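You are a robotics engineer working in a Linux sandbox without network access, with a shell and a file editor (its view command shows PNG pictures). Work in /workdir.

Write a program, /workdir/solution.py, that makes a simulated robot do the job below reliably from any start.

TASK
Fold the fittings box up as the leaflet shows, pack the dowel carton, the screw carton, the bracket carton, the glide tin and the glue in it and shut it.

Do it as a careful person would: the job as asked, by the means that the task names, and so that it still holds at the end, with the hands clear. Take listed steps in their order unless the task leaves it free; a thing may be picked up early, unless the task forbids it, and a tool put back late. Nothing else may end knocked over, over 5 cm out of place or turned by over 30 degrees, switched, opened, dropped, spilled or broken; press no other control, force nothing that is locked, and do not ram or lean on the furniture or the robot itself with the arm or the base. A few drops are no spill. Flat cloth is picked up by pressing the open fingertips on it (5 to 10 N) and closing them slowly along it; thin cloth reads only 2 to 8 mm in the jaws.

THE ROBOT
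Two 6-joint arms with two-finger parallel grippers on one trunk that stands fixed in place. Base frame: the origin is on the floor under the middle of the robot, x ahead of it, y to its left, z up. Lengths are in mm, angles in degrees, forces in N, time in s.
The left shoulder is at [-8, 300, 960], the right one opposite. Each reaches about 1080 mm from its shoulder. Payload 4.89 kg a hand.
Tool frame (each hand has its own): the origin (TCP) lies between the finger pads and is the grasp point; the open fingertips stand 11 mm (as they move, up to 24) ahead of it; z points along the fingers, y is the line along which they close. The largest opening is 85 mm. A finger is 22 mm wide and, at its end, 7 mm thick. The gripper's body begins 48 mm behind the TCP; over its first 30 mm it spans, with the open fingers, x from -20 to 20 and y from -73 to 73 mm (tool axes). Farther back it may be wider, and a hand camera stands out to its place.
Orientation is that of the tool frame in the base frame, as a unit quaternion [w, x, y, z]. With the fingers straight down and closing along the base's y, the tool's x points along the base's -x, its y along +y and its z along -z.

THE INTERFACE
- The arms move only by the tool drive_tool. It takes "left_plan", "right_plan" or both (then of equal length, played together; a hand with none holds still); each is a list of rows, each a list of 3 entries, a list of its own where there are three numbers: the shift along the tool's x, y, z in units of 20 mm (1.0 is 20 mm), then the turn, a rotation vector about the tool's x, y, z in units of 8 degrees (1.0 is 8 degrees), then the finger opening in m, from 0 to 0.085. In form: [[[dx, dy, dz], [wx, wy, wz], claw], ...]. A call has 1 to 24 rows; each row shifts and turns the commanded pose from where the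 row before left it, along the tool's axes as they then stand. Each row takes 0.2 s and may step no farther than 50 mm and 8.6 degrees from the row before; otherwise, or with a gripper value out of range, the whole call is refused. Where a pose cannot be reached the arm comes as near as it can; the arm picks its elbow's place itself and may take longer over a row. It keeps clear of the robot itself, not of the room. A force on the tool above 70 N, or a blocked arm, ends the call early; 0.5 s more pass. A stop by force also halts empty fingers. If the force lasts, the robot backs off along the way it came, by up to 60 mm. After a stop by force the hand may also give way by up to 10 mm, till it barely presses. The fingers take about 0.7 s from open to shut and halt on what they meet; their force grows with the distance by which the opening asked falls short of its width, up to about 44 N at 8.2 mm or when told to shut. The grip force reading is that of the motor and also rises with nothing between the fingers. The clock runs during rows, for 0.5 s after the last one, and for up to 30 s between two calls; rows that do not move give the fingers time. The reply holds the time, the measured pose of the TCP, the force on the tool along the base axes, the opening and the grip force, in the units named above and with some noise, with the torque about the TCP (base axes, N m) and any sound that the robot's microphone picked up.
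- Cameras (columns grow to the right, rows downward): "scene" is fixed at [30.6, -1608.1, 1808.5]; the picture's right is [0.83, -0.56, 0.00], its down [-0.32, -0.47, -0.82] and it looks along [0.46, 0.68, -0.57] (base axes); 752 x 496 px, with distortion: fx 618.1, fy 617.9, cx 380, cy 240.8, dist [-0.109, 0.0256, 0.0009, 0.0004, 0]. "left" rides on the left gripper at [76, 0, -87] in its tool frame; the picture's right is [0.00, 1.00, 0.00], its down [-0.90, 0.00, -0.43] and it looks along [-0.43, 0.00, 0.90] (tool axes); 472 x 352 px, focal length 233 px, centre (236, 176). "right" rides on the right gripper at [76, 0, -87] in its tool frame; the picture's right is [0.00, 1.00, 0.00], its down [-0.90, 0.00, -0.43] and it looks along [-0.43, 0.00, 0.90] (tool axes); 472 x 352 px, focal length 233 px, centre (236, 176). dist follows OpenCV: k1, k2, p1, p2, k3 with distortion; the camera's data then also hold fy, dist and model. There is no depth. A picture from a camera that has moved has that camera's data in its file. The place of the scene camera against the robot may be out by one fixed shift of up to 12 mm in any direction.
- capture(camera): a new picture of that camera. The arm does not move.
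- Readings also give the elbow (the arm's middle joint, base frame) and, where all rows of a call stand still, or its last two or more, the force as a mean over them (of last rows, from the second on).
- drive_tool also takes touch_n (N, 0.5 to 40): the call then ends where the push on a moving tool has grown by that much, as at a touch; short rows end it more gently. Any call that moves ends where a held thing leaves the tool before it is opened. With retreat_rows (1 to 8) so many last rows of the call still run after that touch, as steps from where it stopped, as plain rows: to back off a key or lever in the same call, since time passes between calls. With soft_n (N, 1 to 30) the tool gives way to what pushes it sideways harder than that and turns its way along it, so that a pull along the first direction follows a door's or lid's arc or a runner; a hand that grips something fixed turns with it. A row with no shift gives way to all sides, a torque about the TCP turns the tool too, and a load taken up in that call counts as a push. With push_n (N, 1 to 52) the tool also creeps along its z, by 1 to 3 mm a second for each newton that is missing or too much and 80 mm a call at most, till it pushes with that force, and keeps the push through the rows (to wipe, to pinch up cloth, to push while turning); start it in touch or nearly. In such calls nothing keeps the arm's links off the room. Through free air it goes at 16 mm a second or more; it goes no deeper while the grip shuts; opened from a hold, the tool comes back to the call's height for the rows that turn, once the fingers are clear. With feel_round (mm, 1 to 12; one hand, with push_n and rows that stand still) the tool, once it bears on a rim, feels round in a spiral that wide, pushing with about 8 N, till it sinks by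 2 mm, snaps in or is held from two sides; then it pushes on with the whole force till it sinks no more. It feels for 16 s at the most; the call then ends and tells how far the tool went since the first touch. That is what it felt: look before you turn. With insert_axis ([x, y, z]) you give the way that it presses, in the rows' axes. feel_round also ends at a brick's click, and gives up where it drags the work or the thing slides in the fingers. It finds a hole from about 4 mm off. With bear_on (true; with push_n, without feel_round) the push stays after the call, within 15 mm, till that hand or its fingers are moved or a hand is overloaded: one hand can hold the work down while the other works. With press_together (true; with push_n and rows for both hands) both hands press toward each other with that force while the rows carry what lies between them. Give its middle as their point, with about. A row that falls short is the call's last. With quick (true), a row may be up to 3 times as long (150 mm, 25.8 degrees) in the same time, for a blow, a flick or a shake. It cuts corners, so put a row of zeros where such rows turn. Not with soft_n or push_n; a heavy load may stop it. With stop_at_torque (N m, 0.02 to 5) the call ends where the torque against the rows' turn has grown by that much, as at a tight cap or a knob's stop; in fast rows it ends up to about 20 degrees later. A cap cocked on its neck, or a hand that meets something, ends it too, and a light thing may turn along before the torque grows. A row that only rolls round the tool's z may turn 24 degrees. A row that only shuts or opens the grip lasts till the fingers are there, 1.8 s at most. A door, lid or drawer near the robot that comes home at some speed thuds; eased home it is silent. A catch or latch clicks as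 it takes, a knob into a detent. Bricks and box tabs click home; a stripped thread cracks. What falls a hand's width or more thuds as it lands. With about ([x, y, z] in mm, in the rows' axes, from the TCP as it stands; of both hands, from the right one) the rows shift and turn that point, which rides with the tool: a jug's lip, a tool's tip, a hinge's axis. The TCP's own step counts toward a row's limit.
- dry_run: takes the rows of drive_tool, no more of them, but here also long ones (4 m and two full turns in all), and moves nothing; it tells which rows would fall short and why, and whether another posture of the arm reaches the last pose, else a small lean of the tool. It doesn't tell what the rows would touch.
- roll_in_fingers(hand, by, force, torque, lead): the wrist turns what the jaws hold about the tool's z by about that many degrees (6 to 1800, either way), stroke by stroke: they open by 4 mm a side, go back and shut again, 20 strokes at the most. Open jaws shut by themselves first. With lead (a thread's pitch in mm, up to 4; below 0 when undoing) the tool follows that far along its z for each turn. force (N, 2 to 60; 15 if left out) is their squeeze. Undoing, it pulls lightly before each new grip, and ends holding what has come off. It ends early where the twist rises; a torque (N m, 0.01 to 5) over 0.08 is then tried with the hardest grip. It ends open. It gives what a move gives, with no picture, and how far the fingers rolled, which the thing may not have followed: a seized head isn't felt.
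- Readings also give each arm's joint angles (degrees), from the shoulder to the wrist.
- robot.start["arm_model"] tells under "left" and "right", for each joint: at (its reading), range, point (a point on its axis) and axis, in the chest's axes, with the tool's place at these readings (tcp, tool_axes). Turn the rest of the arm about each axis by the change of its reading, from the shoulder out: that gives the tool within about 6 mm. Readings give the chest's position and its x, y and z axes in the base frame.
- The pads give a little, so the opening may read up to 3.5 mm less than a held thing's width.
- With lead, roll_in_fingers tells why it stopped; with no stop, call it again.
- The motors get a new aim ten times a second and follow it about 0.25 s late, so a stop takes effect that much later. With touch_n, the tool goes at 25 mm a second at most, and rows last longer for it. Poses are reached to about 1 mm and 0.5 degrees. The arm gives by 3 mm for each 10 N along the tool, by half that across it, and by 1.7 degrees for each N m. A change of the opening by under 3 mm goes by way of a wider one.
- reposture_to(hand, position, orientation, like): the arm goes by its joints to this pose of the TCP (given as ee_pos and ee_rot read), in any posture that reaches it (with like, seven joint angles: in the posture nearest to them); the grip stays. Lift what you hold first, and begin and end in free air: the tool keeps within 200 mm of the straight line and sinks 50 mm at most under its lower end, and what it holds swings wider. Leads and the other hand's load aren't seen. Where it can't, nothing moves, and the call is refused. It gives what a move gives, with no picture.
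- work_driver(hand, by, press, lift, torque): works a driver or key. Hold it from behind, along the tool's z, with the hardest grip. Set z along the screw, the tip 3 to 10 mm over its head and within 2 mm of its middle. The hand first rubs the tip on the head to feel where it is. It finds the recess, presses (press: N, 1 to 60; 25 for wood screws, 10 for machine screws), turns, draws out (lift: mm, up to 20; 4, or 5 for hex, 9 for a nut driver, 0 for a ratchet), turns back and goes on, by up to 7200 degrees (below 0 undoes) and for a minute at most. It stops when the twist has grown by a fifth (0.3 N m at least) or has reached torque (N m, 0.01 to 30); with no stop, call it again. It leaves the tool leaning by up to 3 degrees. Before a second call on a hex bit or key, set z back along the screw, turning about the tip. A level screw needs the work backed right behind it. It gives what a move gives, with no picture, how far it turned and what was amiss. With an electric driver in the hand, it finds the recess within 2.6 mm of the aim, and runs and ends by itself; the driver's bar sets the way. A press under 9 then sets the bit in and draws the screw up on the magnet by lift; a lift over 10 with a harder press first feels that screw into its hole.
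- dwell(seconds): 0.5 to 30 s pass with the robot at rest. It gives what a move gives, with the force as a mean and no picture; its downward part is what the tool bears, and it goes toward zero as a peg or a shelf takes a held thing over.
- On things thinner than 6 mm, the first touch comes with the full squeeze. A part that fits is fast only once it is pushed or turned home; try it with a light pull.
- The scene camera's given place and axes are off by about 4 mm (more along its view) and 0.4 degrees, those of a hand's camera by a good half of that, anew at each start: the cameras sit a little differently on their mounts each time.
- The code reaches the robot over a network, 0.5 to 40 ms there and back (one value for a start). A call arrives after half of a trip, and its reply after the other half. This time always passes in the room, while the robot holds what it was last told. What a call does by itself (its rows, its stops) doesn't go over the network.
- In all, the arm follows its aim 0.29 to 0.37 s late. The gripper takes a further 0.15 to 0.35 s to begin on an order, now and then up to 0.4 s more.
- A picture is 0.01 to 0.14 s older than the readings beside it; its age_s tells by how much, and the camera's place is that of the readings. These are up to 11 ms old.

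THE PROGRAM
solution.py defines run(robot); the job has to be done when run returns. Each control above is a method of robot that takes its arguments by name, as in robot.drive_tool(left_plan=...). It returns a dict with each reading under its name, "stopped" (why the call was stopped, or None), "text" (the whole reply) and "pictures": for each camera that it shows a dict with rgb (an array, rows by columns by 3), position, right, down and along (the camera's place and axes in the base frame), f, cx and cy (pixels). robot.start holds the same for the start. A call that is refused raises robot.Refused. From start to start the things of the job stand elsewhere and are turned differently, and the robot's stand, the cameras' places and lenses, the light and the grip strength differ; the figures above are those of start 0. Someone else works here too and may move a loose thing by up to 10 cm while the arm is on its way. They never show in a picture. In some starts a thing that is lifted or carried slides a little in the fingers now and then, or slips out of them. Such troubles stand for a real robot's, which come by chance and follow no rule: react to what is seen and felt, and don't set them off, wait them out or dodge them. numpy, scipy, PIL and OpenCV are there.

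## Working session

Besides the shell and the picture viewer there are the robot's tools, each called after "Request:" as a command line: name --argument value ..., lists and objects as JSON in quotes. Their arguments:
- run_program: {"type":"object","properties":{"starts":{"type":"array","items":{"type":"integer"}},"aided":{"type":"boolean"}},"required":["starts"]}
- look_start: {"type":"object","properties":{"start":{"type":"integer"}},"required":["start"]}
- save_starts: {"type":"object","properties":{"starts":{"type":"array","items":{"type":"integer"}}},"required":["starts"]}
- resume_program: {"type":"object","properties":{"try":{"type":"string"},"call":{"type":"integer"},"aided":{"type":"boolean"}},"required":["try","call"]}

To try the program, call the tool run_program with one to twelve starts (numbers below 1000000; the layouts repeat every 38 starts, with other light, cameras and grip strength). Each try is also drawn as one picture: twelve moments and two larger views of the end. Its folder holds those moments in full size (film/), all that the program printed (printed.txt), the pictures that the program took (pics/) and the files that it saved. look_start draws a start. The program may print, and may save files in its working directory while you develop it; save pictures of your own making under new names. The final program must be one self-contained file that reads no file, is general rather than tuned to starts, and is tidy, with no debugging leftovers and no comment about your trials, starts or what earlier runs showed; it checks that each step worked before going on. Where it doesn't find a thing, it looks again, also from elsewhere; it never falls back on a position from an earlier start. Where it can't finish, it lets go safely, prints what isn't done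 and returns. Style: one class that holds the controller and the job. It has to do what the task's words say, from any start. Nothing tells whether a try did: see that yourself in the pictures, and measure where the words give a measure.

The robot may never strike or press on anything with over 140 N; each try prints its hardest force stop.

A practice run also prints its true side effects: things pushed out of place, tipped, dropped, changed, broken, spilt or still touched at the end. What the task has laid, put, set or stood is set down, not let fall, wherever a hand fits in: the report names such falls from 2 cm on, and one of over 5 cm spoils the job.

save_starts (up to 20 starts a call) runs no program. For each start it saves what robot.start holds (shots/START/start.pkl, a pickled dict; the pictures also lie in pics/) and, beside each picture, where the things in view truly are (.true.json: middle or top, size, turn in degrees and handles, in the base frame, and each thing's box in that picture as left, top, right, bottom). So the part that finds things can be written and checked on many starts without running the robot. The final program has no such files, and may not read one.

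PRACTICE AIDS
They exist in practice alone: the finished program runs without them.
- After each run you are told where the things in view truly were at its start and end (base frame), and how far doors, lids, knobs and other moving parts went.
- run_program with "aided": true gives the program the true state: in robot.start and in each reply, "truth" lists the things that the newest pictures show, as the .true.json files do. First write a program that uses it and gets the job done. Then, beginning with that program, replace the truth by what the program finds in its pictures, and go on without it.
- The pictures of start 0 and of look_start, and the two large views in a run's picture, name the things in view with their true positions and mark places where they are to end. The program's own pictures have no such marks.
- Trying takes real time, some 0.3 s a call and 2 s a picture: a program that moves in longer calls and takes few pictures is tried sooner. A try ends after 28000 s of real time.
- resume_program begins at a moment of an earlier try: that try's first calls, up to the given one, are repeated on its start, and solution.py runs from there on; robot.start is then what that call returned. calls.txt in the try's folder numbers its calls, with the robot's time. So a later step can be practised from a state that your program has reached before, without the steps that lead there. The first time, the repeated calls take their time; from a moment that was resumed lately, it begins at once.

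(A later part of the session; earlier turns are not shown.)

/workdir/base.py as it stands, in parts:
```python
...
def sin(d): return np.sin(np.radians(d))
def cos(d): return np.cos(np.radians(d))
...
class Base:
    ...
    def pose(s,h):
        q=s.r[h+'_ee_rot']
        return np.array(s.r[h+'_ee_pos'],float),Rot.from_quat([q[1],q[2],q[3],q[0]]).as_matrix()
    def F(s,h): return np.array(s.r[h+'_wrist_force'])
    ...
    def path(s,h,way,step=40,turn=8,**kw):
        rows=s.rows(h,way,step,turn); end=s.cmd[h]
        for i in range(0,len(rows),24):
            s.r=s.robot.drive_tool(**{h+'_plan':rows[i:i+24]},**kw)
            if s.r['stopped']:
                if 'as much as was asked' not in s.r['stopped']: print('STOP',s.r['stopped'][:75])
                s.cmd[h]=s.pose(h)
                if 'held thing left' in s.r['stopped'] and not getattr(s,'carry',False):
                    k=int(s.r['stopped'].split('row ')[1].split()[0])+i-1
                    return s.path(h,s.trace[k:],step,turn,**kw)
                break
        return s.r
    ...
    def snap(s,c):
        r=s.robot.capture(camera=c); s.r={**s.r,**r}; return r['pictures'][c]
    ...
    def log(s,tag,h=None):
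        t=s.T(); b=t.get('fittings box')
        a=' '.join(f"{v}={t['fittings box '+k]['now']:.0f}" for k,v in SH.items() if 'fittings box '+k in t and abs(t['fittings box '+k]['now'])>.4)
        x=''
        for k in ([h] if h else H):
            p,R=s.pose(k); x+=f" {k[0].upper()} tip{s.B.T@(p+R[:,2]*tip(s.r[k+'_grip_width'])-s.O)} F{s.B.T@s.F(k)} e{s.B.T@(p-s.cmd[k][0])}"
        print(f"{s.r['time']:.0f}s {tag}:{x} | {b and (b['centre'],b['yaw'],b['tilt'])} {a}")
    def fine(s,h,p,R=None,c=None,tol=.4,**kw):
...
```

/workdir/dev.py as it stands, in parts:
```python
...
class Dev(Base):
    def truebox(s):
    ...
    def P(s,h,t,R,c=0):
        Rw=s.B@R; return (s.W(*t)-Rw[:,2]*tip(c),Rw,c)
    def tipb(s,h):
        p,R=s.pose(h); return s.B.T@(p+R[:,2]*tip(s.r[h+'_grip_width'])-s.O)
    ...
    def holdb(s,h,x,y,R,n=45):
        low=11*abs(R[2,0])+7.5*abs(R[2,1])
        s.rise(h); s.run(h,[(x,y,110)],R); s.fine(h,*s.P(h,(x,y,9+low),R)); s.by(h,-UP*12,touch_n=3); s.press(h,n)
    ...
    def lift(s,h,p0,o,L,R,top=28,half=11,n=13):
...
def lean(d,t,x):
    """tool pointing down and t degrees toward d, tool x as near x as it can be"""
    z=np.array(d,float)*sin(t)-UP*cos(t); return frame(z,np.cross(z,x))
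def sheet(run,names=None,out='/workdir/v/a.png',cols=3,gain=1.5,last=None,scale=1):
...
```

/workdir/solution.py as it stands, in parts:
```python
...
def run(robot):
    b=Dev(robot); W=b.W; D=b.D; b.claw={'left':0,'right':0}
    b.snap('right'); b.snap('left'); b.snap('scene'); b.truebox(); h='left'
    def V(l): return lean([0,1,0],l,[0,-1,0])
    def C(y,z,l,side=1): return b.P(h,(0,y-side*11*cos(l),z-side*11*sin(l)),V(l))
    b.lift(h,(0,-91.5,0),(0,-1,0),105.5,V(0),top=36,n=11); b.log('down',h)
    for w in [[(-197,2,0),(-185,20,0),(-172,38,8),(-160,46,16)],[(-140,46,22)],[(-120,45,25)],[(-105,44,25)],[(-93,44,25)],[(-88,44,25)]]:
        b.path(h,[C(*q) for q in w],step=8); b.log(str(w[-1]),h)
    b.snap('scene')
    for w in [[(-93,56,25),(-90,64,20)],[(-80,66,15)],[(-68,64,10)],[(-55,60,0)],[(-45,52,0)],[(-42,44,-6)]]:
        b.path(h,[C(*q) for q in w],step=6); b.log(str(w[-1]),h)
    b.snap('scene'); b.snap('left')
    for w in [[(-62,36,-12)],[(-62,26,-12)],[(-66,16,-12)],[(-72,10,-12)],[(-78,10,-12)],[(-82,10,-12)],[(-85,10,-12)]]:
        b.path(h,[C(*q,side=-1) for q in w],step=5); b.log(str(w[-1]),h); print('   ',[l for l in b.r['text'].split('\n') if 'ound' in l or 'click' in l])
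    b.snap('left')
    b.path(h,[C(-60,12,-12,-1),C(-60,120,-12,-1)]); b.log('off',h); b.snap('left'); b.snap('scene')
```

Request:
resume_program --try "014_start10" --call 159 --aided true

```text
start 10: the program ran to its end; ended at 339 s after 40 calls; force stops 0; side effects: kit box is still touched; picture: runs/015_start10/film.png
truly, at the start (base frame, mm): fittings box middle [769.0, -367.0, 741.0], turned 175.0 degrees; dowel carton middle [642.0, -113.0, 753.0], turned 96.0 degrees; fittings box inside top [769.0, -368.0, 743.0], turned 175.0 degrees; screw carton middle [662.0, -17.0, 752.0], turned 71.0 degrees; bracket carton middle [939.0, -176.0, 754.0], turned 30.0 degrees; glide tin middle [781.0, -107.0, 751.0], turned 172.0 degrees; glue middle [837.0, -16.0, 750.0], turned -42.0 degrees; fittings box right side middle [642.0, -356.0, 741.0], turned to 0.0 degrees (shut 90.0, open 0.0); fittings box right back ear middle [632.0, -471.0, 741.0], turned to 0.0 degrees (shut 90.0, open 0.0); fittings box right front ear middle [653.0, -238.0, 741.0], turned to -0.0 degrees (shut 90.0, open 0.0); fittings box right lid wing middle [632.0, -587.0, 741.0], turned to 0.0 degrees (shut 90.0, open 0.0); fittings box back wall middle [758.0, -483.0, 741.0], turned to -0.0 degrees (shut 90.0, open 0.0); fittings box front wall middle [779.0, -250.0, 741.0], turned to -0.0 degrees (shut 90.0, open 0.0); fittings box wall top middle [781.0, -222.0, 741.0], turned to -0.0 degrees (shut 90.0, open 0.0); fittings box inner wall middle [784.0, -194.0, 741.0], turned to -0.0 degrees (shut 90.0, open 0.0); fittings box lid middle [749.0, -594.0, 741.0], turned to 0.0 degrees (shut 90.0, open 0.0)
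truly, at the end (base frame, mm): fittings box middle [767.0, -157.0, 741.0], turned -179.0 degrees; dowel carton middle [662.0, -1001.0, 753.0], turned 46.0 degrees; screw carton middle [752.0, -960.0, 752.0], turned -38.0 degrees; bracket carton middle [829.0, -899.0, 754.0], turned -32.0 degrees; glide tin middle [663.0, -773.0, 751.0], turned 136.0 degrees; glue middle [752.0, -852.0, 750.0], turned -32.0 degrees; fittings box back wall middle [769.0, -274.0, 741.0], turned to 0.3 degrees (shut 90.0, open 0.0); fittings box left back ear middle [851.0, -248.0, 774.0], turned to 82.2 degrees (shut 90.0, open 0.0); fittings box right back ear middle [684.0, -250.0, 775.0], turned to 84.0 degrees (shut 90.0, open 0.0); fittings box left side middle [876.0, -155.0, 765.0], turned to 72.2 degrees (shut 90.0, open 0.0); fittings box right front ear middle [681.0, -66.0, 775.0], turned to 80.3 degrees (shut 90.0, open 0.0); fittings box right side middle [656.0, -159.0, 765.0], turned to 68.9 degrees (shut 90.0, open 0.0); fittings box left front ear middle [846.0, -63.0, 774.0], turned to 80.8 degrees (shut 90.0, open 0.0); fittings box front wall middle [764.0, -40.0, 742.0], turned to 0.1 degrees (shut 90.0, open 0.0); fittings box wall top middle [764.0, -12.0, 742.0], turned to -1.2 degrees (shut 90.0, open 0.0); fittings box inner wall middle [763.0, 14.0, 751.0], turned to 23.5 degrees (shut 90.0, open 0.0)
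truly, parts that move: fittings box right side turns from 90 (shut) to 0 (open) degrees: 0 at the start, 0 to 72.3 on the way, 68.9 at the end; fittings box right back ear turns from 90 (shut) to 0 (open) degrees: 0 at the start, 0 to 84.1 on the way, 84 at the end; fittings box right front ear turns from 90 (shut) to 0 (open) degrees: -0 at the start, -0 to 154.9 on the way, 80.3 at the end; fittings box right lid wing turns from 90 (shut) to 0 (open) degrees: 0 at the start, 0 to 0 on the way, 0 at the end; fittings box back wall turns from 90 (shut) to 0 (open) degrees: -0 at the start, -0 to 0.3 on the way, 0.3 at the end; fittings box front wall turns from 90 (shut) to 0 (open) degrees: -0 at the start, -0 to 0.6 on the way, 0.1 at the end; fittings box wall top turns from 90 (shut) to 0 (open) degrees: -0 at the start, -1.3 to 0.3 on the way, -1.2 at the end; fittings box inner wall turns from 90 (shut) to 0 (open) degrees: -0 at the start, -0 to 23.6 on the way, 23.5 at the end
-0.9] e[0.5 0.  0.3] | ([766.0, -157.0, 741.0], -179.0, 0) Rs=69 Ls=72 Rfe=80 Rbe=84 Lbe=82 wt=-1 iw=24
325s (-90, 64, 20): L tip[  -0.3 -100.4   60.4] F[ 0.3 -0.2  0.1] e[-0.3 -0.   0.2] | ([766.0, -157.0, 741.0], -179.0, 0) Ls=72 Rfe=80 Lfe=81 Rbe=84 Lbe=82 wt=-1 iw=24
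326s (-80, 66, 15): L tip[ -0.1 -90.3  63.8] F[-0.3  0.5 -0.2] e[-0.2  0.4  0.7] | ([766.0, -157.0, 741.0], -179.0, 0) Ls=72 Rfe=80 Lfe=81 Rbe=84 Lbe=82 wt=-1 iw=24
327s (-68, 64, 10): L tip[  0.5 -77.8  62.6] F[-0.1  0.2 -0.3] e[0.5 1.1 0.6] | ([766.0, -157.0, 741.0], -179.0, 0) Ls=72 Rfe=80 Lfe=81 Rbe=84 Lbe=82 wt=-1 iw=24
328s (-55, 60, 0): L tip[ -0.5 -65.2  60.5] F[ 0.9  0.1 -0.2] e[-0.6  0.9  0.5] | ([766.0, -157.0, 741.0], -179.0, 0) Rs=69 Ls=72 Rfe=80 Lfe=81 Rbe=84 Lbe=82 wt=-1
330s (-45, 52, 0): L tip[ -0.7 -55.3  52.1] F[ 0.6 -0.3  0.1] e[-0.8  0.8  0.1] | ([766.0, -157.0, 741.0], -179.0, 0) Rs=69 Ls=72 Rfe=80 Lfe=81 Rbe=84 Lbe=82 wt=-1
330s (-42, 44, -6): L tip[ -0.6 -52.4  44.6] F[ 0.2  0.5 -0.6] e[-0.7  0.5 -0.5] | ([766.0, -157.0, 741.0], -179.0, 0) Rs=69 Ls=72 Rfe=80 Lfe=81 Rbe=84 Lbe=82 wt=-1
332s (-62, 36, -12): L tip[ -0.4 -51.   32.9] F[-0.5  0.  -0.1] e[-0.6  0.3 -0.8] | ([766.0, -157.0, 741.0], -179.0, 0) Rs=69 Ls=72 Rfe=80 Lfe=81 Rbe=84 Lbe=82 wt=-1 iw=24
    []
333s (-62, 26, -12): L tip[  0.2 -51.2  23.3] F[0.8 1.  0.6] e[ 0.   0.1 -0.4] | ([766.0, -157.0, 741.0], -179.0, 0) Rs=69 Ls=72 Rfe=80 Lfe=81 Rbe=84 Lbe=82 wt=-1 iw=24
    []
334s (-66, 16, -12): L tip[ -0.6 -55.   13.4] F[ 0.3 -0.3  0.2] e[-0.7  0.3 -0.3] | ([767.0, -157.0, 741.0], -179.0, 0) Rs=69 Ls=72 Rfe=80 Lfe=81 Rbe=84 Lbe=82 wt=-1 iw=24
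    []
335s (-72, 10, -12): L tip[ -0.4 -60.7   7.7] F[-0.7 -1.1  0.5] e[-0.6  0.6 -0. ] | ([767.0, -157.0, 741.0], -179.0, 0) Rs=69 Ls=72 Rfe=80 Lfe=81 Rbe=84 Lbe=82 wt=-1 iw=24
    []
336s (-78, 10, -12): L tip[ -0.7 -66.4   7.5] F[-0.4 -0.6 -0.5] e[-0.9  0.9 -0.2] | ([767.0, -157.0, 741.0], -179.0, 0) Rs=69 Ls=72 Rfe=80 Lfe=81 Rbe=84 Lbe=82 wt=-1 iw=24
    []
337s (-82, 10, -12): L tip[ -1.  -70.4   7.9] F[-0.3 -0.1  0.8] e[-1.1  0.9  0.2] | ([767.0, -157.0, 741.0], -179.0, 0) Rs=69 Ls=72 Rfe=80 Lfe=81 Rbe=84 Lbe=82 wt=-1 iw=24
    []
338s (-85, 10, -12): L tip[ -0.6 -73.2   7.5] F[ 0.2 -1.3 -0.3] e[-0.7  1.1 -0.2] | ([767.0, -157.0, 741.0], -179.0, 0) Rs=69 Ls=72 Rfe=80 Lfe=81 Rbe=84 Lbe=82 wt=-1 iw=24
    []
339s off: L tip[  2.3 -48.9  94.3] F[ 0.5 -0.4  0.4] e[  2.3   0.3 -23.4] | ([767.0, -157.0, 741.0], -179.0, 0) Rs=69 Ls=72 Rfe=80 Lfe=81 Rbe=84 Lbe=82 wt=-1
```

```bash
cd /workdir; head -12 runs/015_start10/printed.txt | cut -c1-220
```

```text
box [ 764.5 -156.2  740. ] 181.08 10
307s edge: L tip[  -0.1 -207.4   -0.1] F[ 0.2 -1.1 -1.1] e[0. 0. 0.] | ([765.0, -156.0, 741.0], -179.0, 0) Rs=69 Ls=72 Rfe=80 Rbe=84 Lbe=82
309s pressed 3.1: L tip[  -0.  -207.2   -0. ] F[  0.9 -10.1   0.9] e[ 0.  -2.7  0.1] | ([765.0, -156.0, 741.0], -179.0, 0) Rs=69 Ls=72 Rfe=80 Rbe=84 Lbe=82
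313s lifted: L tip[   0.2 -183.8   59.3] F[ 0.5 -0.8 -0.5] e[ 0.   1.3 -0.5] | ([765.0, -157.0, 741.0], -179.0, 0) Rs=69 Ls=72 Rfe=80 Rbe=84 Lbe=82 fw=1
315s down: L tip[   0.6 -213.1    2.6] F[-0.5 -0.2 -0.4] e[0.5 0.5 0.6] | ([765.0, -157.0, 741.0], -179.0, 0) Rs=69 Ls=72 Rfe=80 Rbe=84 Lbe=82 fw=1
318s (-160, 46, 16): L tip[   0.8 -169.8   42.6] F[ 1.6  0.8 -0.5] e[ 0.7  0.9 -0.3] | ([766.0, -157.0, 741.0], -179.0, 0) Rs=69 Ls=72 Rfe=80 Rbe=84 Lbe=82 wt=-1 iw=24
319s (-140, 46, 22): L tip[   0.3 -149.1   42.6] F[-0.5  0.  -0.1] e[0.1 1.2 0.8] | ([766.0, -157.0, 741.0], -179.0, 0) Rs=69 Ls=72 Rfe=80 Rbe=84 Lbe=82 wt=-1 iw=24
320s (-120, 45, 25): L tip[   0.5 -130.1   39.8] F[-0.7 -0.2  0.6] e[ 0.4  0.  -0.5] | ([766.0, -157.0, 741.0], -179.0, 0) Rs=69 Ls=72 Rfe=80 Rbe=84 Lbe=82 wt=-1 iw=24
321s (-105, 44, 25): L tip[   0.3 -115.5   38.9] F[-1.1  1.1 -0.3] e[ 0.1 -0.4 -0.4] | ([766.0, -157.0, 741.0], -179.0, 0) Rs=69 Ls=72 Rfe=80 Rbe=84 Lbe=82 wt=-1 iw=24
322s (-93, 44, 25): L tip[  -0.4 -103.6   39.4] F[-0.1  0.2  0.1] e[-0.5 -0.4  0.1] | ([766.0, -157.0, 741.0], -179.0, 0) Rs=69 Ls=72 Rfe=80 Rbe=84 Lbe=82 wt=-1 iw=24
323s (-88, 44, 25): L tip[  0.6 -98.1  39.6] F[-0.5 -0.1 -0.9] e[0.5 0.  0.3] | ([766.0, -157.0, 741.0], -179.0, 0) Rs=69 Ls=72 Rfe=80 Rbe=84 Lbe=82 wt=-1 iw=24
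325s (-90, 64, 20): L tip[  -0.3 -100.4   60.4] F[ 0.3 -0.2  0.1] e[-0.3 -0.   0.2] | ([766.0, -157.0, 741.0], -179.0, 0) Ls=72 Rfe=80 Lfe=81 Rbe=84 Lbe=82 wt=-1 iw=24
```

```bash
cd /workdir; python - <<'E'
s=open('solution.py').read()
s=s.replace("b.lift(h,(0,-91.5,0),(0,-1,0),105.5,V(0),top=36,n=11); b.log('down',h)","b.lift(h,(0,-145,0),(0,-1,0),52,V(0),top=56); b.log('down',h)")
s=s.replace("[[(-197,2,0),(-185,20,0),(-172,38,8),(-160,46,16)],","[[(-194,2,0),(-190,10,0)],[(-186,25,0)],[(-178,40,8)],[(-160,48,16)],")
s=s.replace("; print('   ',[l for l in b.r['text'].split('\\n') if 'ound' in l or 'click' in l])","")
open('solution.py','w').write(s)
s=open('base.py').read()
s=s.replace("""print(f"{s.r['time']:.0f}s {tag}:{x} | {b and (b['centre'],b['yaw'],b['tilt'])} {a}")""","""snd=[l.strip() for l in s.r.get('text','').split('\\n') if 'ound' in l or 'click' in l or 'heard' in l]
        print(f"{s.r['time']:.0f}s {tag}:{x} |{b and ' %.0f %.0f %.0f t%.0f'%(*b['centre'][:2],b['yaw'],b['tilt'])} {a}",*snd)""")
open('base.py','w').write(s)
E
```

```text
(no output)
```

Request:
resume_program --try "014_start10" --call 159 --aided true

```text
start 10: the program ran to its end; ended at 340 s after 43 calls; force stops 0; side effects: kit box is still touched; picture: runs/016_start10/film.png
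truly, at the start (base frame, mm): fittings box middle [769.0, -367.0, 741.0], turned 175.0 degrees; dowel carton middle [642.0, -113.0, 753.0], turned 96.0 degrees; fittings box inside top [769.0, -368.0, 743.0], turned 175.0 degrees; screw carton middle [662.0, -17.0, 752.0], turned 71.0 degrees; bracket carton middle [939.0, -176.0, 754.0], turned 30.0 degrees; glide tin middle [781.0, -107.0, 751.0], turned 172.0 degrees; glue middle [837.0, -16.0, 750.0], turned -42.0 degrees; fittings box right side middle [642.0, -356.0, 741.0], turned to 0.0 degrees (shut 90.0, open 0.0); fittings box right back ear middle [632.0, -471.0, 741.0], turned to 0.0 degrees (shut 90.0, open 0.0); fittings box right front ear middle [653.0, -238.0, 741.0], turned to -0.0 degrees (shut 90.0, open 0.0); fittings box right lid wing middle [632.0, -587.0, 741.0], turned to 0.0 degrees (shut 90.0, open 0.0); fittings box back wall middle [758.0, -483.0, 741.0], turned to -0.0 degrees (shut 90.0, open 0.0); fittings box front wall middle [779.0, -250.0, 741.0], turned to -0.0 degrees (shut 90.0, open 0.0); fittings box wall top middle [781.0, -222.0, 741.0], turned to -0.0 degrees (shut 90.0, open 0.0); fittings box inner wall middle [784.0, -194.0, 741.0], turned to -0.0 degrees (shut 90.0, open 0.0); fittings box lid middle [749.0, -594.0, 741.0], turned to 0.0 degrees (shut 90.0, open 0.0)
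truly, at the end (base frame, mm): fittings box middle [766.0, -157.0, 741.0], turned -179.0 degrees; dowel carton middle [662.0, -1001.0, 753.0], turned 46.0 degrees; screw carton middle [752.0, -960.0, 752.0], turned -38.0 degrees; bracket carton middle [829.0, -899.0, 754.0], turned -32.0 degrees; glide tin middle [663.0, -773.0, 751.0], turned 136.0 degrees; glue middle [752.0, -852.0, 750.0], turned -32.0 degrees; fittings box back wall middle [769.0, -274.0, 741.0], turned to 0.3 degrees (shut 90.0, open 0.0); fittings box left back ear middle [851.0, -247.0, 774.0], turned to 82.2 degrees (shut 90.0, open 0.0); fittings box right back ear middle [684.0, -250.0, 775.0], turned to 84.0 degrees (shut 90.0, open 0.0); fittings box right front ear middle [681.0, -66.0, 775.0], turned to 80.4 degrees (shut 90.0, open 0.0); fittings box left front ear middle [846.0, -63.0, 774.0], turned to 80.9 degrees (shut 90.0, open 0.0); fittings box left side middle [876.0, -155.0, 765.0], turned to 72.2 degrees (shut 90.0, open 0.0); fittings box right side middle [656.0, -160.0, 765.0], turned to 68.9 degrees (shut 90.0, open 0.0); fittings box front wall middle [764.0, -40.0, 743.0], turned to 2.3 degrees (shut 90.0, open 0.0); fittings box inner wall middle [763.0, -5.0, 773.0], turned to 3.7 degrees (shut 90.0, open 0.0); fittings box wall top middle [763.0, -14.0, 747.0], turned to 66.0 degrees (shut 90.0, open 0.0)
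truly, parts that move: fittings box right side turns from 90 (shut) to 0 (open) degrees: 0 at the start, 0 to 68.9 on the way, 68.9 at the end; fittings box right back ear turns from 90 (shut) to 0 (open) degrees: 0 at the start, 0 to 84 on the way, 84 at the end; fittings box right front ear turns from 90 (shut) to 0 (open) degrees: -0 at the start, -0 to 86.7 on the way, 80.4 at the end; fittings box right lid wing turns from 90 (shut) to 0 (open) degrees: 0 at the start, 0 to 0 on the way, 0 at the end; fittings box back wall turns from 90 (shut) to 0 (open) degrees: -0 at the start, -0 to 0.3 on the way, 0.3 at the end; fittings box front wall turns from 90 (shut) to 0 (open) degrees: -0 at the start, -0.1 to 15.4 on the way, 2.3 at the end; fittings box wall top turns from 90 (shut) to 0 (open) degrees: -0 at the start, -0 to 128.2 on the way, 66 at the end; fittings box inner wall turns from 90 (shut) to 0 (open) degrees: -0 at the start, -0 to 17 on the way, 3.7 at the end
157 -179 t0 Rs=69 Ls=72 Rfe=83 Rbe=84 Lbe=82 fw=12 wt=116 iw=12
323s (-93, 44, 25): L tip[   0.  -103.6   39.8] F[-0.8 -1.5  1.3] e[-0.  -0.5  0.5] | 766 -157 -179 t0 Rs=69 Ls=72 Rfe=85 Rbe=84 Lbe=82 fw=8 wt=125 iw=11
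324s (-88, 44, 25): L tip[  0.5 -97.8  39.3] F[ 0.4 -2.   1.8] e[0.4 0.2 0. ] | 766 -157 -179 t0 Rs=69 Ls=72 Rfe=87 Rbe=84 Lbe=82 fw=7 wt=128 iw=11
326s (-90, 64, 20): L tip[  -0.2 -100.7   60.4] F[-0.4  0.6  0.5] e[-0.2 -0.3  0.2] | 766 -157 -179 t0 Ls=72 Rfe=80 Lfe=81 Rbe=84 Lbe=82 fw=2 wt=66 iw=4
327s (-80, 66, 15): L tip[ -0.4 -91.2  63.8] F[ 0.6 -0.4  0. ] e[-0.4 -0.5  0.7] | 766 -157 -179 t0 Ls=72 Rfe=80 Lfe=81 Rbe=84 Lbe=82 fw=2 wt=66 iw=4
328s (-68, 64, 10): L tip[ -0.5 -78.8  61.8] F[ 0.2  0.4 -0.3] e[-0.7  0.1 -0.2] | 766 -157 -179 t0 Ls=72 Rfe=80 Lfe=81 Rbe=84 Lbe=82 fw=2 wt=66 iw=4
329s (-55, 60, 0): L tip[ -0.9 -65.6  59.1] F[ 0.7 -0.4  0.1] e[-1.1  0.4 -0.9] | 766 -157 -179 t0 Ls=72 Rfe=80 Lfe=81 Rbe=84 Lbe=82 fw=2 wt=66 iw=4
331s (-45, 52, 0): L tip[ -0.1 -55.4  51.3] F[0.8 1.  0.6] e[-0.3  0.6 -0.7] | 766 -157 -179 t0 Ls=72 Rfe=80 Lfe=81 Rbe=84 Lbe=82 fw=2 wt=66 iw=4
332s (-42, 44, -6): L tip[ -0.2 -52.6  44.8] F[0.4 0.6 1.3] e[-0.3  0.3 -0.3] | 766 -157 -179 t0 Ls=72 Rfe=80 Lfe=81 Rbe=84 Lbe=82 fw=2 wt=66 iw=4
333s (-62, 36, -12): L tip[  0.6 -50.9  33.5] F[-0.3  0.   0.2] e[ 0.5  0.3 -0.2] | 766 -157 -179 t0 Rs=69 Ls=72 Rfe=80 Lfe=81 Rbe=84 Lbe=82 fw=2 wt=66 iw=4
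334s (-62, 26, -12): L tip[  0.2 -51.1  23.6] F[-0.1 -0.4  0.1] e[ 0.1  0.1 -0.1] | 766 -157 -179 t0 Rs=69 Ls=72 Rfe=80 Lfe=81 Rbe=84 Lbe=82 fw=2 wt=66 iw=4
335s (-66, 16, -12): L tip[  0.4 -54.6  12.9] F[ 0.5 -0.2  0.1] e[ 0.3  0.6 -0.8] | 766 -157 -179 t0 Rs=69 Ls=72 Rfe=80 Lfe=81 Rbe=84 Lbe=82 fw=2 wt=66 iw=4
336s (-72, 10, -12): L tip[ -0.6 -60.5   8. ] F[0.7 0.6 0.4] e[-0.7  0.7  0.3] | 766 -157 -179 t0 Rs=69 Ls=72 Rfe=80 Lfe=81 Rbe=84 Lbe=82 fw=2 wt=66 iw=4
337s (-78, 10, -12): L tip[  0.1 -66.4   7.8] F[ 0.1  0.1 -0.1] e[0.  0.8 0.1] | 766 -157 -179 t0 Rs=69 Ls=72 Rfe=80 Lfe=81 Rbe=84 Lbe=82 fw=2 wt=66 iw=4
338s (-82, 10, -12): L tip[  0.2 -70.2   7.3] F[ 0.2 -0.5  0.4] e[ 0.1  1.  -0.4] | 766 -157 -179 t0 Rs=69 Ls=72 Rfe=80 Lfe=81 Rbe=84 Lbe=82 fw=2 wt=66 iw=4
339s (-85, 10, -12): L tip[  1.1 -73.7   7.5] F[0.1 0.3 0.1] e[ 1.   0.4 -0.2] | 766 -157 -179 t0 Rs=69 Ls=72 Rfe=80 Lfe=81 Rbe=84 Lbe=82 fw=2 wt=66 iw=4
340s off: L tip[ -0.4 -50.1  84.7] F[ 0.7 -0.  -0.4] e[ -0.5  -0.9 -33. ] | 766 -157 -179 t0 Rs=69 Ls=72 Rfe=80 Lfe=81 Rbe=84 Lbe=82 fw=2 wt=66 iw=4
```

```bash
cd /workdir; head -11 runs/016_start10/printed.txt | cut -c1-220
```

```text
box [ 764.5 -156.2  740. ] 181.08 10
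307s edge: L tip[  -0.1 -207.4   -0.1] F[ 0.2 -1.1 -1.1] e[0. 0. 0.] | 765 -156 -179 t0 Rs=69 Ls=72 Rfe=80 Rbe=84 Lbe=82
309s pressed 3.9: L tip[  -0.  -207.2   -0. ] F[ -0.5 -12.6   1. ] e[ 0.  -3.4  0.1] | 765 -156 -179 t0 Rs=69 Ls=72 Rfe=80 Rbe=84 Lbe=82
312s lifted: L tip[  -0.7 -185.8   43.3] F[  2.9 -11.2   6.9] e[-0.7 -3.   4. ] | 766 -157 -179 t0 Rs=69 Ls=72 Rfe=80 Rbe=84 Lbe=82 wt=37 iw=17
314s down: L tip[  -0.1 -213.7    1.9] F[ 0.5 -0.3 -0.3] e[-0.2 -0.3 -0.1] | 766 -157 -179 t0 Rs=69 Ls=72 Rfe=80 Rbe=84 Lbe=82 fw=1 wt=14 iw=3
316s (-190, 10, 0): L tip[   0.5 -201.6   10.5] F[ 0.9 -5.8  1.7] e[ 0.4 -0.6  0.5] | 766 -157 -179 t0 Rs=69 Ls=72 Rfe=80 Rbe=84 Lbe=82 fw=1 wt=19 iw=6
317s (-186, 25, 0): L tip[   0.3 -196.2   25.2] F[ 0.2 -1.7 -0.3] e[0.2 0.8 0.2] | 766 -157 -179 t0 Rs=69 Ls=72 Rfe=80 Rbe=84 Lbe=82 fw=8 wt=22 iw=7
318s (-178, 40, 8): L tip[   0.2 -188.6   38.6] F[-1.6 -2.   0.1] e[0.1 0.4 0.1] | 766 -157 -179 t0 Rs=69 Ls=72 Rfe=80 Rbe=84 Lbe=82 fw=12 wt=26 iw=9
319s (-160, 48, 16): L tip[  -0.1 -171.9   45.4] F[-1.2 -2.1  0.4] e[-0.3 -1.3  0.5] | 766 -157 -179 t0 Rs=69 Ls=72 Rfe=80 Rbe=84 Lbe=82 fw=13 wt=37 iw=15
320s (-140, 46, 22): L tip[  -0.8 -151.2   42.6] F[ 1.7 -4.5  1.3] e[-0.9 -0.8  0.8] | 766 -157 -179 t0 Rs=69 Ls=72 Rfe=80 Rbe=84 Lbe=82 fw=14 wt=64 iw=15
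321s (-120, 45, 25): L tip[  -0.8 -131.1   39.9] F[-0.3 -4.1 -0.3] e[-0.9 -0.9 -0.4] | 766 -157 -179 t0 Rs=69 Ls=72 Rfe=80 Rbe=84 Lbe=82 fw=15 wt=97 iw=13
```

```bash
cd /workdir; tail -3 runs/016_start10/calls.txt; cat > solution.py <<'E'
import sys,os
sys.path.insert(0,'/workdir')
from dev import *
def run(robot):
    b=Dev(robot); W=b.W; D=b.D; b.claw={'left':0,'right':0}
    b.snap('right'); b.snap('left'); b.snap('scene'); b.truebox(); h='left'
    def V(l): return lean([0,1,0],l,[0,-1,0])
    def G(l): return lean([0,1,0],l,[1,0,0])
    b.run(h,[(0,-100,85),(0,-170,100)],V(10))
    b.holdb('right',0,62,lean([0,-1,0],25,[0,1,0]),25)
    b.path(h,[b.P(h,(0,-168,80),G(18),36)]); b.snap(h); b.path(h,[b.P(h,(0,-153.5,37),G(18),36)]); b.log('around',h)
    b.path(h,[b.P(h,(0,-153.5,37),G(18),0)]*4); b.log('grip',h); print(b.r['left_grip_width'])
    def Q(a):
        f=72+a*.4; return b.P(h,(0,-91.5-50*cos(a)-38*cos(f),1.5+50*sin(a)+38*sin(f)),G(90-f))
    for a in range(0,106,21):
        b.path(h,[Q(k) for k in (a-14,a-7,a) if k>=0]); b.log(f'{a}',h)
    b.path(h,[b.P(h,b.tipb(h),G(-24),30)]*3); b.log('open',h)
    b.path(h,[b.P(h,(0,-60,115),G(-10),30),b.P(h,(0,-170,115),G(20),30)]); b.snap(h); b.log('off',h)
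    def U(y,z,l,w): return b.P(h,(0,y+w/2*cos(l),z+w/2*sin(l)),G(l),w)
    for w in [[(-185,60,40,55),(-185,34,40,55)],[(-140,34,40,55)],[(-120,34,40,55)],[(-105,34,40,55)],[(-94,34,40,55)],[(-94,34,30,52)],[(-94,34,20,48)],[(-94,34,10,44)],[(-94,32,0,40)],[(-94,24,0,36)],[(-94,18,0,28)],[(-94,18,0,20)],[(-94,18,0,14)],[(-92,18,0,6)]]:
        b.path(h,[U(*q) for q in w]+[U(*w[-1])]*2,step=8); b.log(str(w[-1])+str(b.r['left_grip_width']),h)
        if w[-1][2] in (20,10): b.snap(h)
    b.snap(h)
    b.path(h,[U(-102,18,0,30)]*3+[U(-102,100,0,30)]); b.snap(h); b.log('off',h)
E
```

```text
200 340.1 s drive_tool
201 340.1 s capture
202 340.1 s capture
```

Request:
resume_program --try "016_start10" --call 202 --aided true

```text
start 10: the program ran to its end; ended at 393 s after 46 calls; force stops 0; side effects: kit box is still touched; picture: runs/017_start10/film.png
truly, at the start (base frame, mm): fittings box middle [769.0, -367.0, 741.0], turned 175.0 degrees; dowel carton middle [642.0, -113.0, 753.0], turned 96.0 degrees; fittings box inside top [769.0, -368.0, 743.0], turned 175.0 degrees; screw carton middle [662.0, -17.0, 752.0], turned 71.0 degrees; bracket carton middle [939.0, -176.0, 754.0], turned 30.0 degrees; glide tin middle [781.0, -107.0, 751.0], turned 172.0 degrees; glue middle [837.0, -16.0, 750.0], turned -42.0 degrees; fittings box right side middle [642.0, -356.0, 741.0], turned to 0.0 degrees (shut 90.0, open 0.0); fittings box right back ear middle [632.0, -471.0, 741.0], turned to 0.0 degrees (shut 90.0, open 0.0); fittings box right front ear middle [653.0, -238.0, 741.0], turned to -0.0 degrees (shut 90.0, open 0.0); fittings box right lid wing middle [632.0, -587.0, 741.0], turned to 0.0 degrees (shut 90.0, open 0.0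); fittings box back wall middle [758.0, -483.0, 741.0], turned to -0.0 degrees (shut 90.0, open 0.0); fittings box front wall middle [779.0, -250.0, 741.0], turned to -0.0 degrees (shut 90.0, open 0.0); fittings box wall top middle [781.0, -222.0, 741.0], turned to -0.0 degrees (shut 90.0, open 0.0); fittings box inner wall middle [784.0, -194.0, 741.0], turned to -0.0 degrees (shut 90.0, open 0.0); fittings box lid middle [749.0, -594.0, 741.0], turned to 0.0 degrees (shut 90.0, open 0.0)
truly, at the end (base frame, mm): fittings box middle [768.0, -158.0, 741.0], turned -178.0 degrees; dowel carton middle [662.0, -1001.0, 753.0], turned 46.0 degrees; fittings box inside top [768.0, -159.0, 743.0], turned -178.0 degrees; screw carton middle [752.0, -960.0, 752.0], turned -38.0 degrees; bracket carton middle [829.0, -899.0, 754.0], turned -32.0 degrees; glue middle [752.0, -852.0, 750.0], turned -32.0 degrees; fittings box back wall middle [771.0, -274.0, 742.0], turned to 0.3 degrees (shut 90.0, open 0.0); fittings box inner wall middle [765.0, -48.0, 804.0], turned to 15.0 degrees (shut 90.0, open 0.0); fittings box left back ear middle [849.0, -247.0, 771.0], turned to 82.2 degrees (shut 90.0, open 0.0); fittings box right back ear middle [690.0, -251.0, 772.0], turned to 83.9 degrees (shut 90.0, open 0.0); fittings box wall top middle [765.0, -33.0, 781.0], turned to 64.8 degrees (shut 90.0, open 0.0); fittings box front wall middle [765.0, -49.0, 760.0], turned to 46.0 degrees (shut 90.0, open 0.0); fittings box right front ear middle [686.0, -67.0, 773.0], turned to 80.4 degrees (shut 90.0, open 0.0); fittings box left front ear middle [843.0, -63.0, 771.0], turned to 80.9 degrees (shut 90.0, open 0.0); fittings box left side middle [874.0, -155.0, 766.0], turned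 to 80.1 degrees (shut 90.0, open 0.0); fittings box right side middle [660.0, -161.0, 766.0], turned to 76.0 degrees (shut 90.0, open 0.0)
truly, parts that move: fittings box right side turns from 90 (shut) to 0 (open) degrees: 0 at the start, 0 to 92 on the way, 76 at the end; fittings box right back ear turns from 90 (shut) to 0 (open) degrees: 0 at the start, 0 to 84 on the way, 83.9 at the end; fittings box right front ear turns from 90 (shut) to 0 (open) degrees: -0 at the start, -0 to 109.8 on the way, 80.4 at the end; fittings box right lid wing turns from 90 (shut) to 0 (open) degrees: 0 at the start, 0 to 0 on the way, 0 at the end; fittings box back wall turns from 90 (shut) to 0 (open) degrees: -0 at the start, -0 to 2.5 on the way, 0.3 at the end; fittings box front wall turns from 90 (shut) to 0 (open) degrees: -0 at the start, -0.1 to 84.7 on the way, 46 at the end; fittings box wall top turns from 90 (shut) to 0 (open) degrees: -0 at the start, -0 to 128.2 on the way, 64.8 at the end; fittings box inner wall turns from 90 (shut) to 0 (open) degrees: -0 at the start, -2.6 to 32.1 on the way, 15 at the end
s (-185, 34, 40, 55)54.8: L tip[   2.1 -177.8   43.8] F[-0.4 -0.5 -0.3] e[  2.3 -15.4  -9.2] | 767 -157 -178 t0 Rs=69 Ls=72 Rfe=80 Rbe=84 Lbe=82 fw=41 wt=54 iw=3
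371s (-140, 34, 40, 55)54.8: L tip[   1.1 -133.3   48.1] F[-0.6 -0.1  0. ] e[  1.3 -15.8  -4.9] | 767 -157 -178 t0 Rs=69 Ls=72 Rfe=80 Rbe=84 Lbe=82 fw=47 wt=67 iw=3
372s (-120, 34, 40, 55)54.8: L tip[   0.8 -113.4   49.5] F[0.7 0.2 0.2] e[  1.  -15.9  -3.5] | 767 -157 -178 t0 Rs=69 Ls=72 Rfe=80 Rbe=84 Lbe=82 fw=59 wt=72 iw=4
374s (-105, 34, 40, 55)54.8: L tip[  1.3 -98.1  51.3] F[-0.4 -1.5  0.8] e[  1.4 -15.6  -1.7] | 767 -157 -178 t0 Rs=69 Ls=72 Rfe=89 Rbe=84 Lbe=82 fw=67 wt=74 iw=4
375s (-94, 34, 40, 55)54.8: L tip[  0.6 -87.   52.5] F[-0.8 -1.6  0. ] e[  0.8 -15.5  -0.5] | 767 -157 -178 t0 Rs=69 Ls=72 Rfe=98 Rbe=84 Lbe=82 fw=73 wt=73 iw=5
377s (-94, 34, 30, 52)53.2: L tip[  1.6 -84.3  50.8] F[-1.4  0.7  5.5] e[  1.7 -14.5   2.5] | 767 -157 -178 t0 Rs=74 Ls=77 Rfe=104 Rbe=84 Lbe=82 fw=69 wt=83 iw=8
379s (-94, 34, 20, 48)49.0: L tip[  1.  -84.5  47.8] F[1.5 0.6 8.7] e[  1.2 -15.    4.6] | 767 -157 -178 t0 Rs=82 Ls=85 Rfe=110 Rbe=84 Lbe=82 fw=69 wt=92 iw=9
STOP stopped in row 2 (left hand): the held thing left the tool; the commanded p
382s (-94, 34, 10, 44)45.9: L tip[ -0.4 -74.6  43.9] F[  5.  -10.2  13.2] e[-0.4 -2.5  5.8] | 768 -158 -178 t0 Rs=92 Ls=91 Rbe=84 Lbe=82 fw=83 wt=91 iw=11
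384s (-94, 32, 0, 40)43.7: L tip[ -0.4 -74.9  46.9] F[  6.9 -13.5  28.5] e[-0.4 -1.8 14.4] | 768 -158 -178 t0 Rs=92 Ls=91 Rbe=84 Lbe=82 fw=84 wt=86 iw=18
385s (-94, 24, 0, 36)43.7: L tip[ -0.6 -74.6  46.8] F[ 8.4 -6.8 40.2] e[-0.5  0.6 21.8] | 768 -158 -178 t0 Rs=92 Ls=90 Rbe=84 Lbe=82 fw=84 wt=83 iw=20
387s (-94, 18, 0, 28)43.7: L tip[ -0.5 -74.6  46.7] F[ 7.3  2.9 48.1] e[-0.4  4.7 27. ] | 768 -158 -178 t0 Rs=92 Ls=90 Rbe=84 Lbe=82 fw=84 wt=82 iw=22
388s (-94, 18, 0, 20)42.8: L tip[ -0.7 -75.1  46.5] F[ 5.3  8.8 46.1] e[-0.5  8.1 26.5] | 768 -158 -178 t0 Rs=92 Ls=90 Rbe=84 Lbe=82 fw=84 wt=80 iw=24
389s (-94, 18, 0, 14)42.2: L tip[ -0.9 -75.6  46. ] F[ 2.1 15.5 42.9] e[-0.6 10.4 25.9] | 768 -158 -178 t0 Rs=92 Ls=90 Rbe=84 Lbe=82 fw=84 wt=79 iw=27
390s (-92, 18, 0, 6)41.9: L tip[ -1.1 -76.5  45.6] F[ 3.3 19.2 42.8] e[-0.8 11.4 25.6] | 768 -158 -178 t0 Rs=92 Ls=90 Rbe=84 Lbe=82 fw=84 wt=76 iw=32
STOP stopped in row 6 (left hand): the held thing left the tool; the commanded p
393s off: L tip[  0.2 -87.9  99.1] F[-0.2 -1.2  0.3] e[ 0.2 -0.8 -0.9] | 768 -158 -178 t0 Ls=80 Rfe=80 Lfe=81 Rbe=84 Lbe=82 fw=46 wt=65 iw=15
```

```bash
cd /workdir; head -14 runs/017_start10/printed.txt | cut -c1-220; python -c "
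from dev import *
sheet('017',last=6)
import glob
f=sorted(glob.glob('runs/017_start10/film/*'))[-3:]
print(f)
a=cv2.imread('v/a.png'); b=np.hstack([cv2.resize(cv2.imread(x),(472,295)) for x in f]); cv2.imwrite('v/a.png',np.vstack([a,b]))
"
```

```text
box [ 766.4 -157.2  740. ] 181.25 11
354s around: L tip[   0.5 -154.1   35.5] F[ 0.5  0.9 -0.8] e[ 0.6 -0.5 -1.4] | 767 -157 -179 t0 Rs=69 Ls=72 Rfe=80 Rbe=84 Lbe=82 fw=2 wt=66 iw=4
356s grip: L tip[   0.3 -153.    35.6] F[-1.1  2.8  0. ] e[ 0.5  0.4 -1.3] | 767 -157 -179 t0 Rs=69 Ls=72 Rfe=80 Rbe=84 Lbe=82 fw=2 wt=65 iw=5
3.0
357s 0: L tip[   0.2 -153.1   36. ] F[1.  3.4 0.6] e[ 0.4  0.1 -1.6] | 767 -157 -179 t0 Rs=69 Ls=72 Rfe=80 Rbe=84 Lbe=82 fw=3 wt=64 iw=5
358s 21: L tip[   0.3 -146.2   54.8] F[-0.7 -1.1 -2.4] e[ 0.4 -1.5 -2. ] | 767 -157 -179 t2 Rs=69 Ls=72 Rfe=80 Rbe=84 Lbe=82 fw=12 wt=62 iw=4 bw=2
359s 42: L tip[  -0.4 -131.5   71.2] F[ 1.  -5.  -1.1] e[-0.4 -1.7 -1.6] | 768 -157 -179 t2 Rs=69 Ls=72 Rfe=80 Rbe=84 Lbe=82 fw=33 wt=56 iw=-1 bw=2
360s 63: L tip[  -0.2 -112.3   82.2] F[-2.6 -3.5 -2.6] e[-0.2 -2.5 -1.5] | 768 -158 -179 t1 Rs=69 Ls=72 Rfe=80 Rbe=84 Lbe=82 fw=56 wt=42 iw=-1 bw=2
362s 84: L tip[ -0.3 -89.3  85.9] F[-1.8 -4.  -2.5] e[-0.3 -2.4 -1.9] | 768 -158 -179 t1 Rs=69 Ls=72 Rfe=85 Rbe=84 Lbe=82 fw=79 wt=30 iw=-2 bw=1
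362s 105: L tip[  1.5 -83.9  85.3] F[-6.4 -3.4 -1.3] e[  1.4 -22.8   1.7] | 767 -157 -178 t1 Rs=69 Ls=72 Rfe=88 Rbe=84 Lbe=82 fw=85 wt=27 iw=-3 bw=1
364s open: L tip[   2.3 -101.9   85.3] F[ 0.3 -0.6  0.3] e[  1.  -20.1   0.8] | 767 -157 -178 t0 Rs=69 Ls=72 Rfe=80 Rbe=84 Lbe=82 fw=41 wt=54 iw=3
366s off: L tip[   2.9 -189.8  106.1] F[-0.1 -0.1  0.8] e[  3.  -22.   -9.8] | 767 -157 -178 t0 Rs=69 Ls=72 Rbe=84 Lbe=82 fw=41 wt=54 iw=3
368s (-185, 34, 40, 55)54.8: L tip[   2.1 -177.8   43.8] F[-0.4 -0.5 -0.3] e[  2.3 -15.4  -9.2] | 767 -157 -178 t0 Rs=69 Ls=72 Rfe=80 Rbe=84 Lbe=82 fw=41 wt=54 iw=3
371s (-140, 34, 40, 55)54.8: L tip[   1.1 -133.3   48.1] F[-0.6 -0.1  0. ] e[  1.3 -15.8  -4.9] | 767 -157 -178 t0 Rs=69 Ls=72 Rfe=80 Rbe=84 Lbe=82 fw=47 wt=67 iw=3
['runs/017_start10/film/09_379s.png', 'runs/017_start10/film/10_379s.png', 'runs/017_start10/film/11_393s.png']
```

View /workdir/v/a.png

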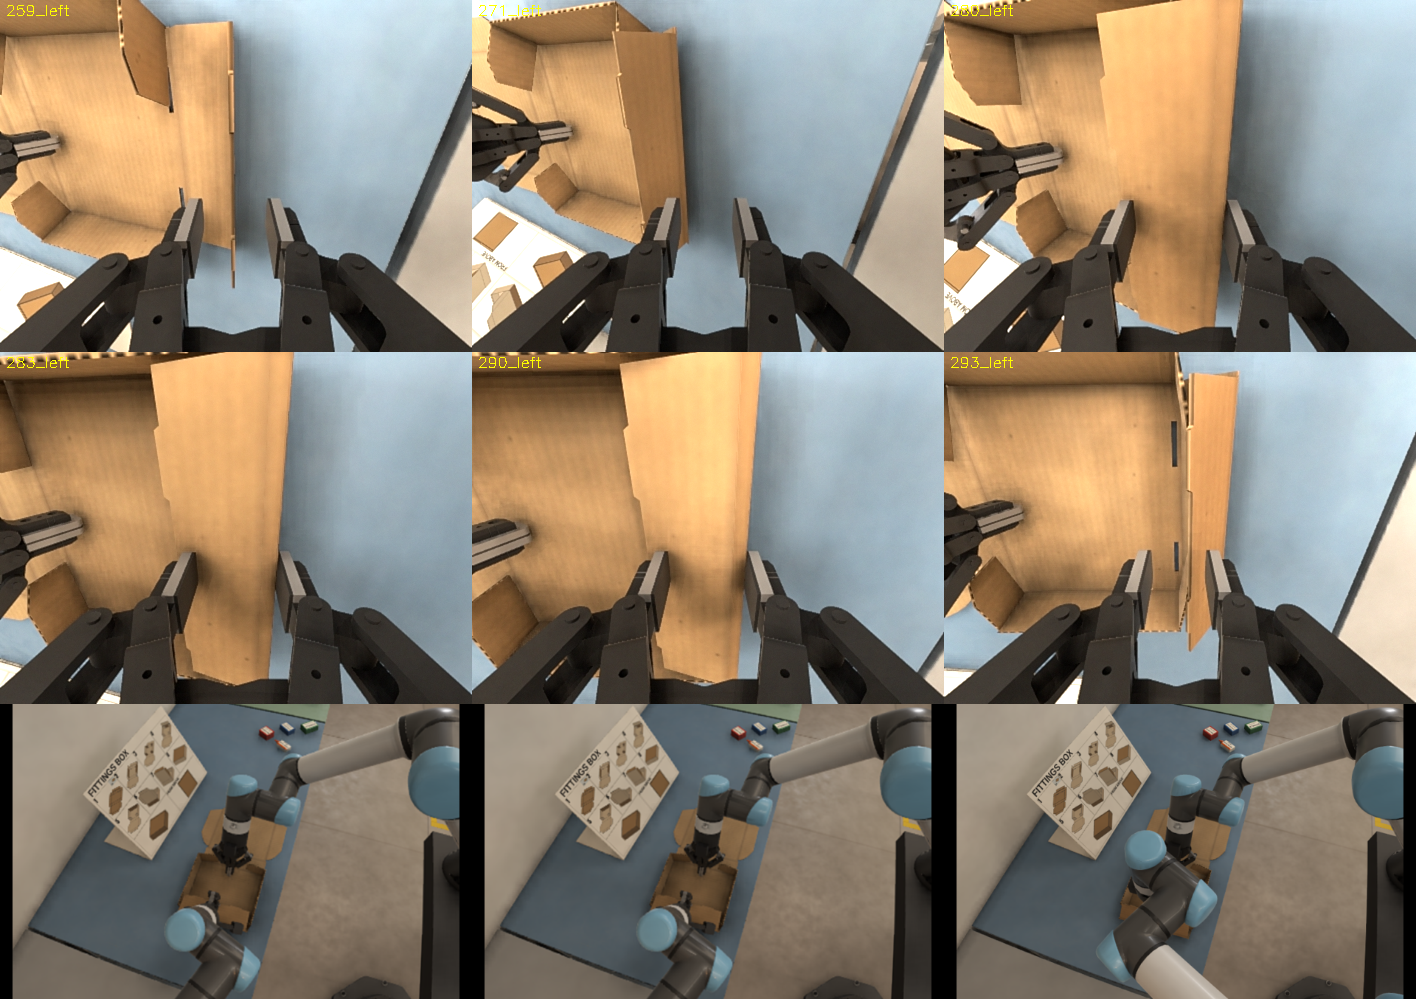

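```bash
cd /workdir; sed -n 203,232p runs/017_start10/calls.txt | tr '\n' ';'; python - <<'E'
s=open('base.py').read()
s=s.replace("""            if s.r['stopped']:
                if 'as much""","""            if not s.r['stopped'] and np.linalg.norm(s.F(h))<8 and 'push_n' not in kw and i+24>=len(rows) and np.linalg.norm(s.pose(h)[0]-end[0])>7:
                print('SHORT',s.r['text'][:400]); s.cmd[h]=s.pose(h)
            if s.r['stopped']:
                if 'as much""")
open('base.py','w').write(s)
E
cat > solution.py <<'E'
import sys,os
sys.path.insert(0,'/workdir')
from dev import *
def run(robot):
    b=Dev(robot); W=b.W; D=b.D; b.claw={'left':30,'right':0}
    b.snap('right'); b.snap('left'); b.snap('scene'); b.truebox(); h='left'
    def G(l): return lean([0,1,0],l,[1,0,0])
    def U(y,z,l,w): return b.P(h,(0,y+w/2*cos(l),z+w/2*sin(l)),G(l),w)
    for w in [[(-185,60,40,50),(-185,36,40,50)],[(-140,36,40,50)],[(-120,36,40,50)],[(-105,36,40,50)],[(-94,36,40,50)],[(-86,36,40,50)],[(-86,36,30,48)],[(-88,36,20,46)],[(-90,36,10,44)],[(-92,34,0,40)],[(-93,24,0,36)],[(-94,18,0,28)],[(-94,18,0,20)],[(-94,18,0,14)],[(-92,18,0,6)]]:
        b.path(h,[U(*q) for q in w]+[U(*w[-1])]*2,step=8); b.log(str(w[-1])+str(b.r['left_grip_width']),h)
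        if w[-1][2] in (20,10): b.snap(h); b.snap('scene')
        if b.F(h)[2]>25: break
    b.snap(h)
    b.path(h,[U(-102,w[-1][1],0,44)]*3+[U(-102,100,0,44)]); b.snap(h); b.log('off',h)
E
```

```text
203 340.2 s capture;204 340.2 s capture;205 340.2 s capture;206 341.9 s drive_tool;207 343.1 s drive_tool;208 344.1 s drive_tool;209 345.3 s drive_tool;210 346.1 s drive_tool;211 346.9 s drive_tool;212 347.7 s drive_tool;213 348.9 s drive_tool;214 350.5 s drive_tool;215 353.5 s drive_tool;216 353.5 s capture;217 354.5 s drive_tool;218 355.9 s drive_tool;219 356.7 s drive_tool;220 357.9 s drive_tool;221 359.1 s drive_tool;222 360.3 s drive_tool;223 361.5 s drive_tool;224 362.5 s drive_tool;225 363.7 s drive_tool;226 365.5 s drive_tool;227 365.5 s capture;228 368.5 s drive_tool;229 370.7 s drive_tool;230 372.3 s drive_tool;231 373.7 s drive_tool;232 375.1 s drive_tool;
```

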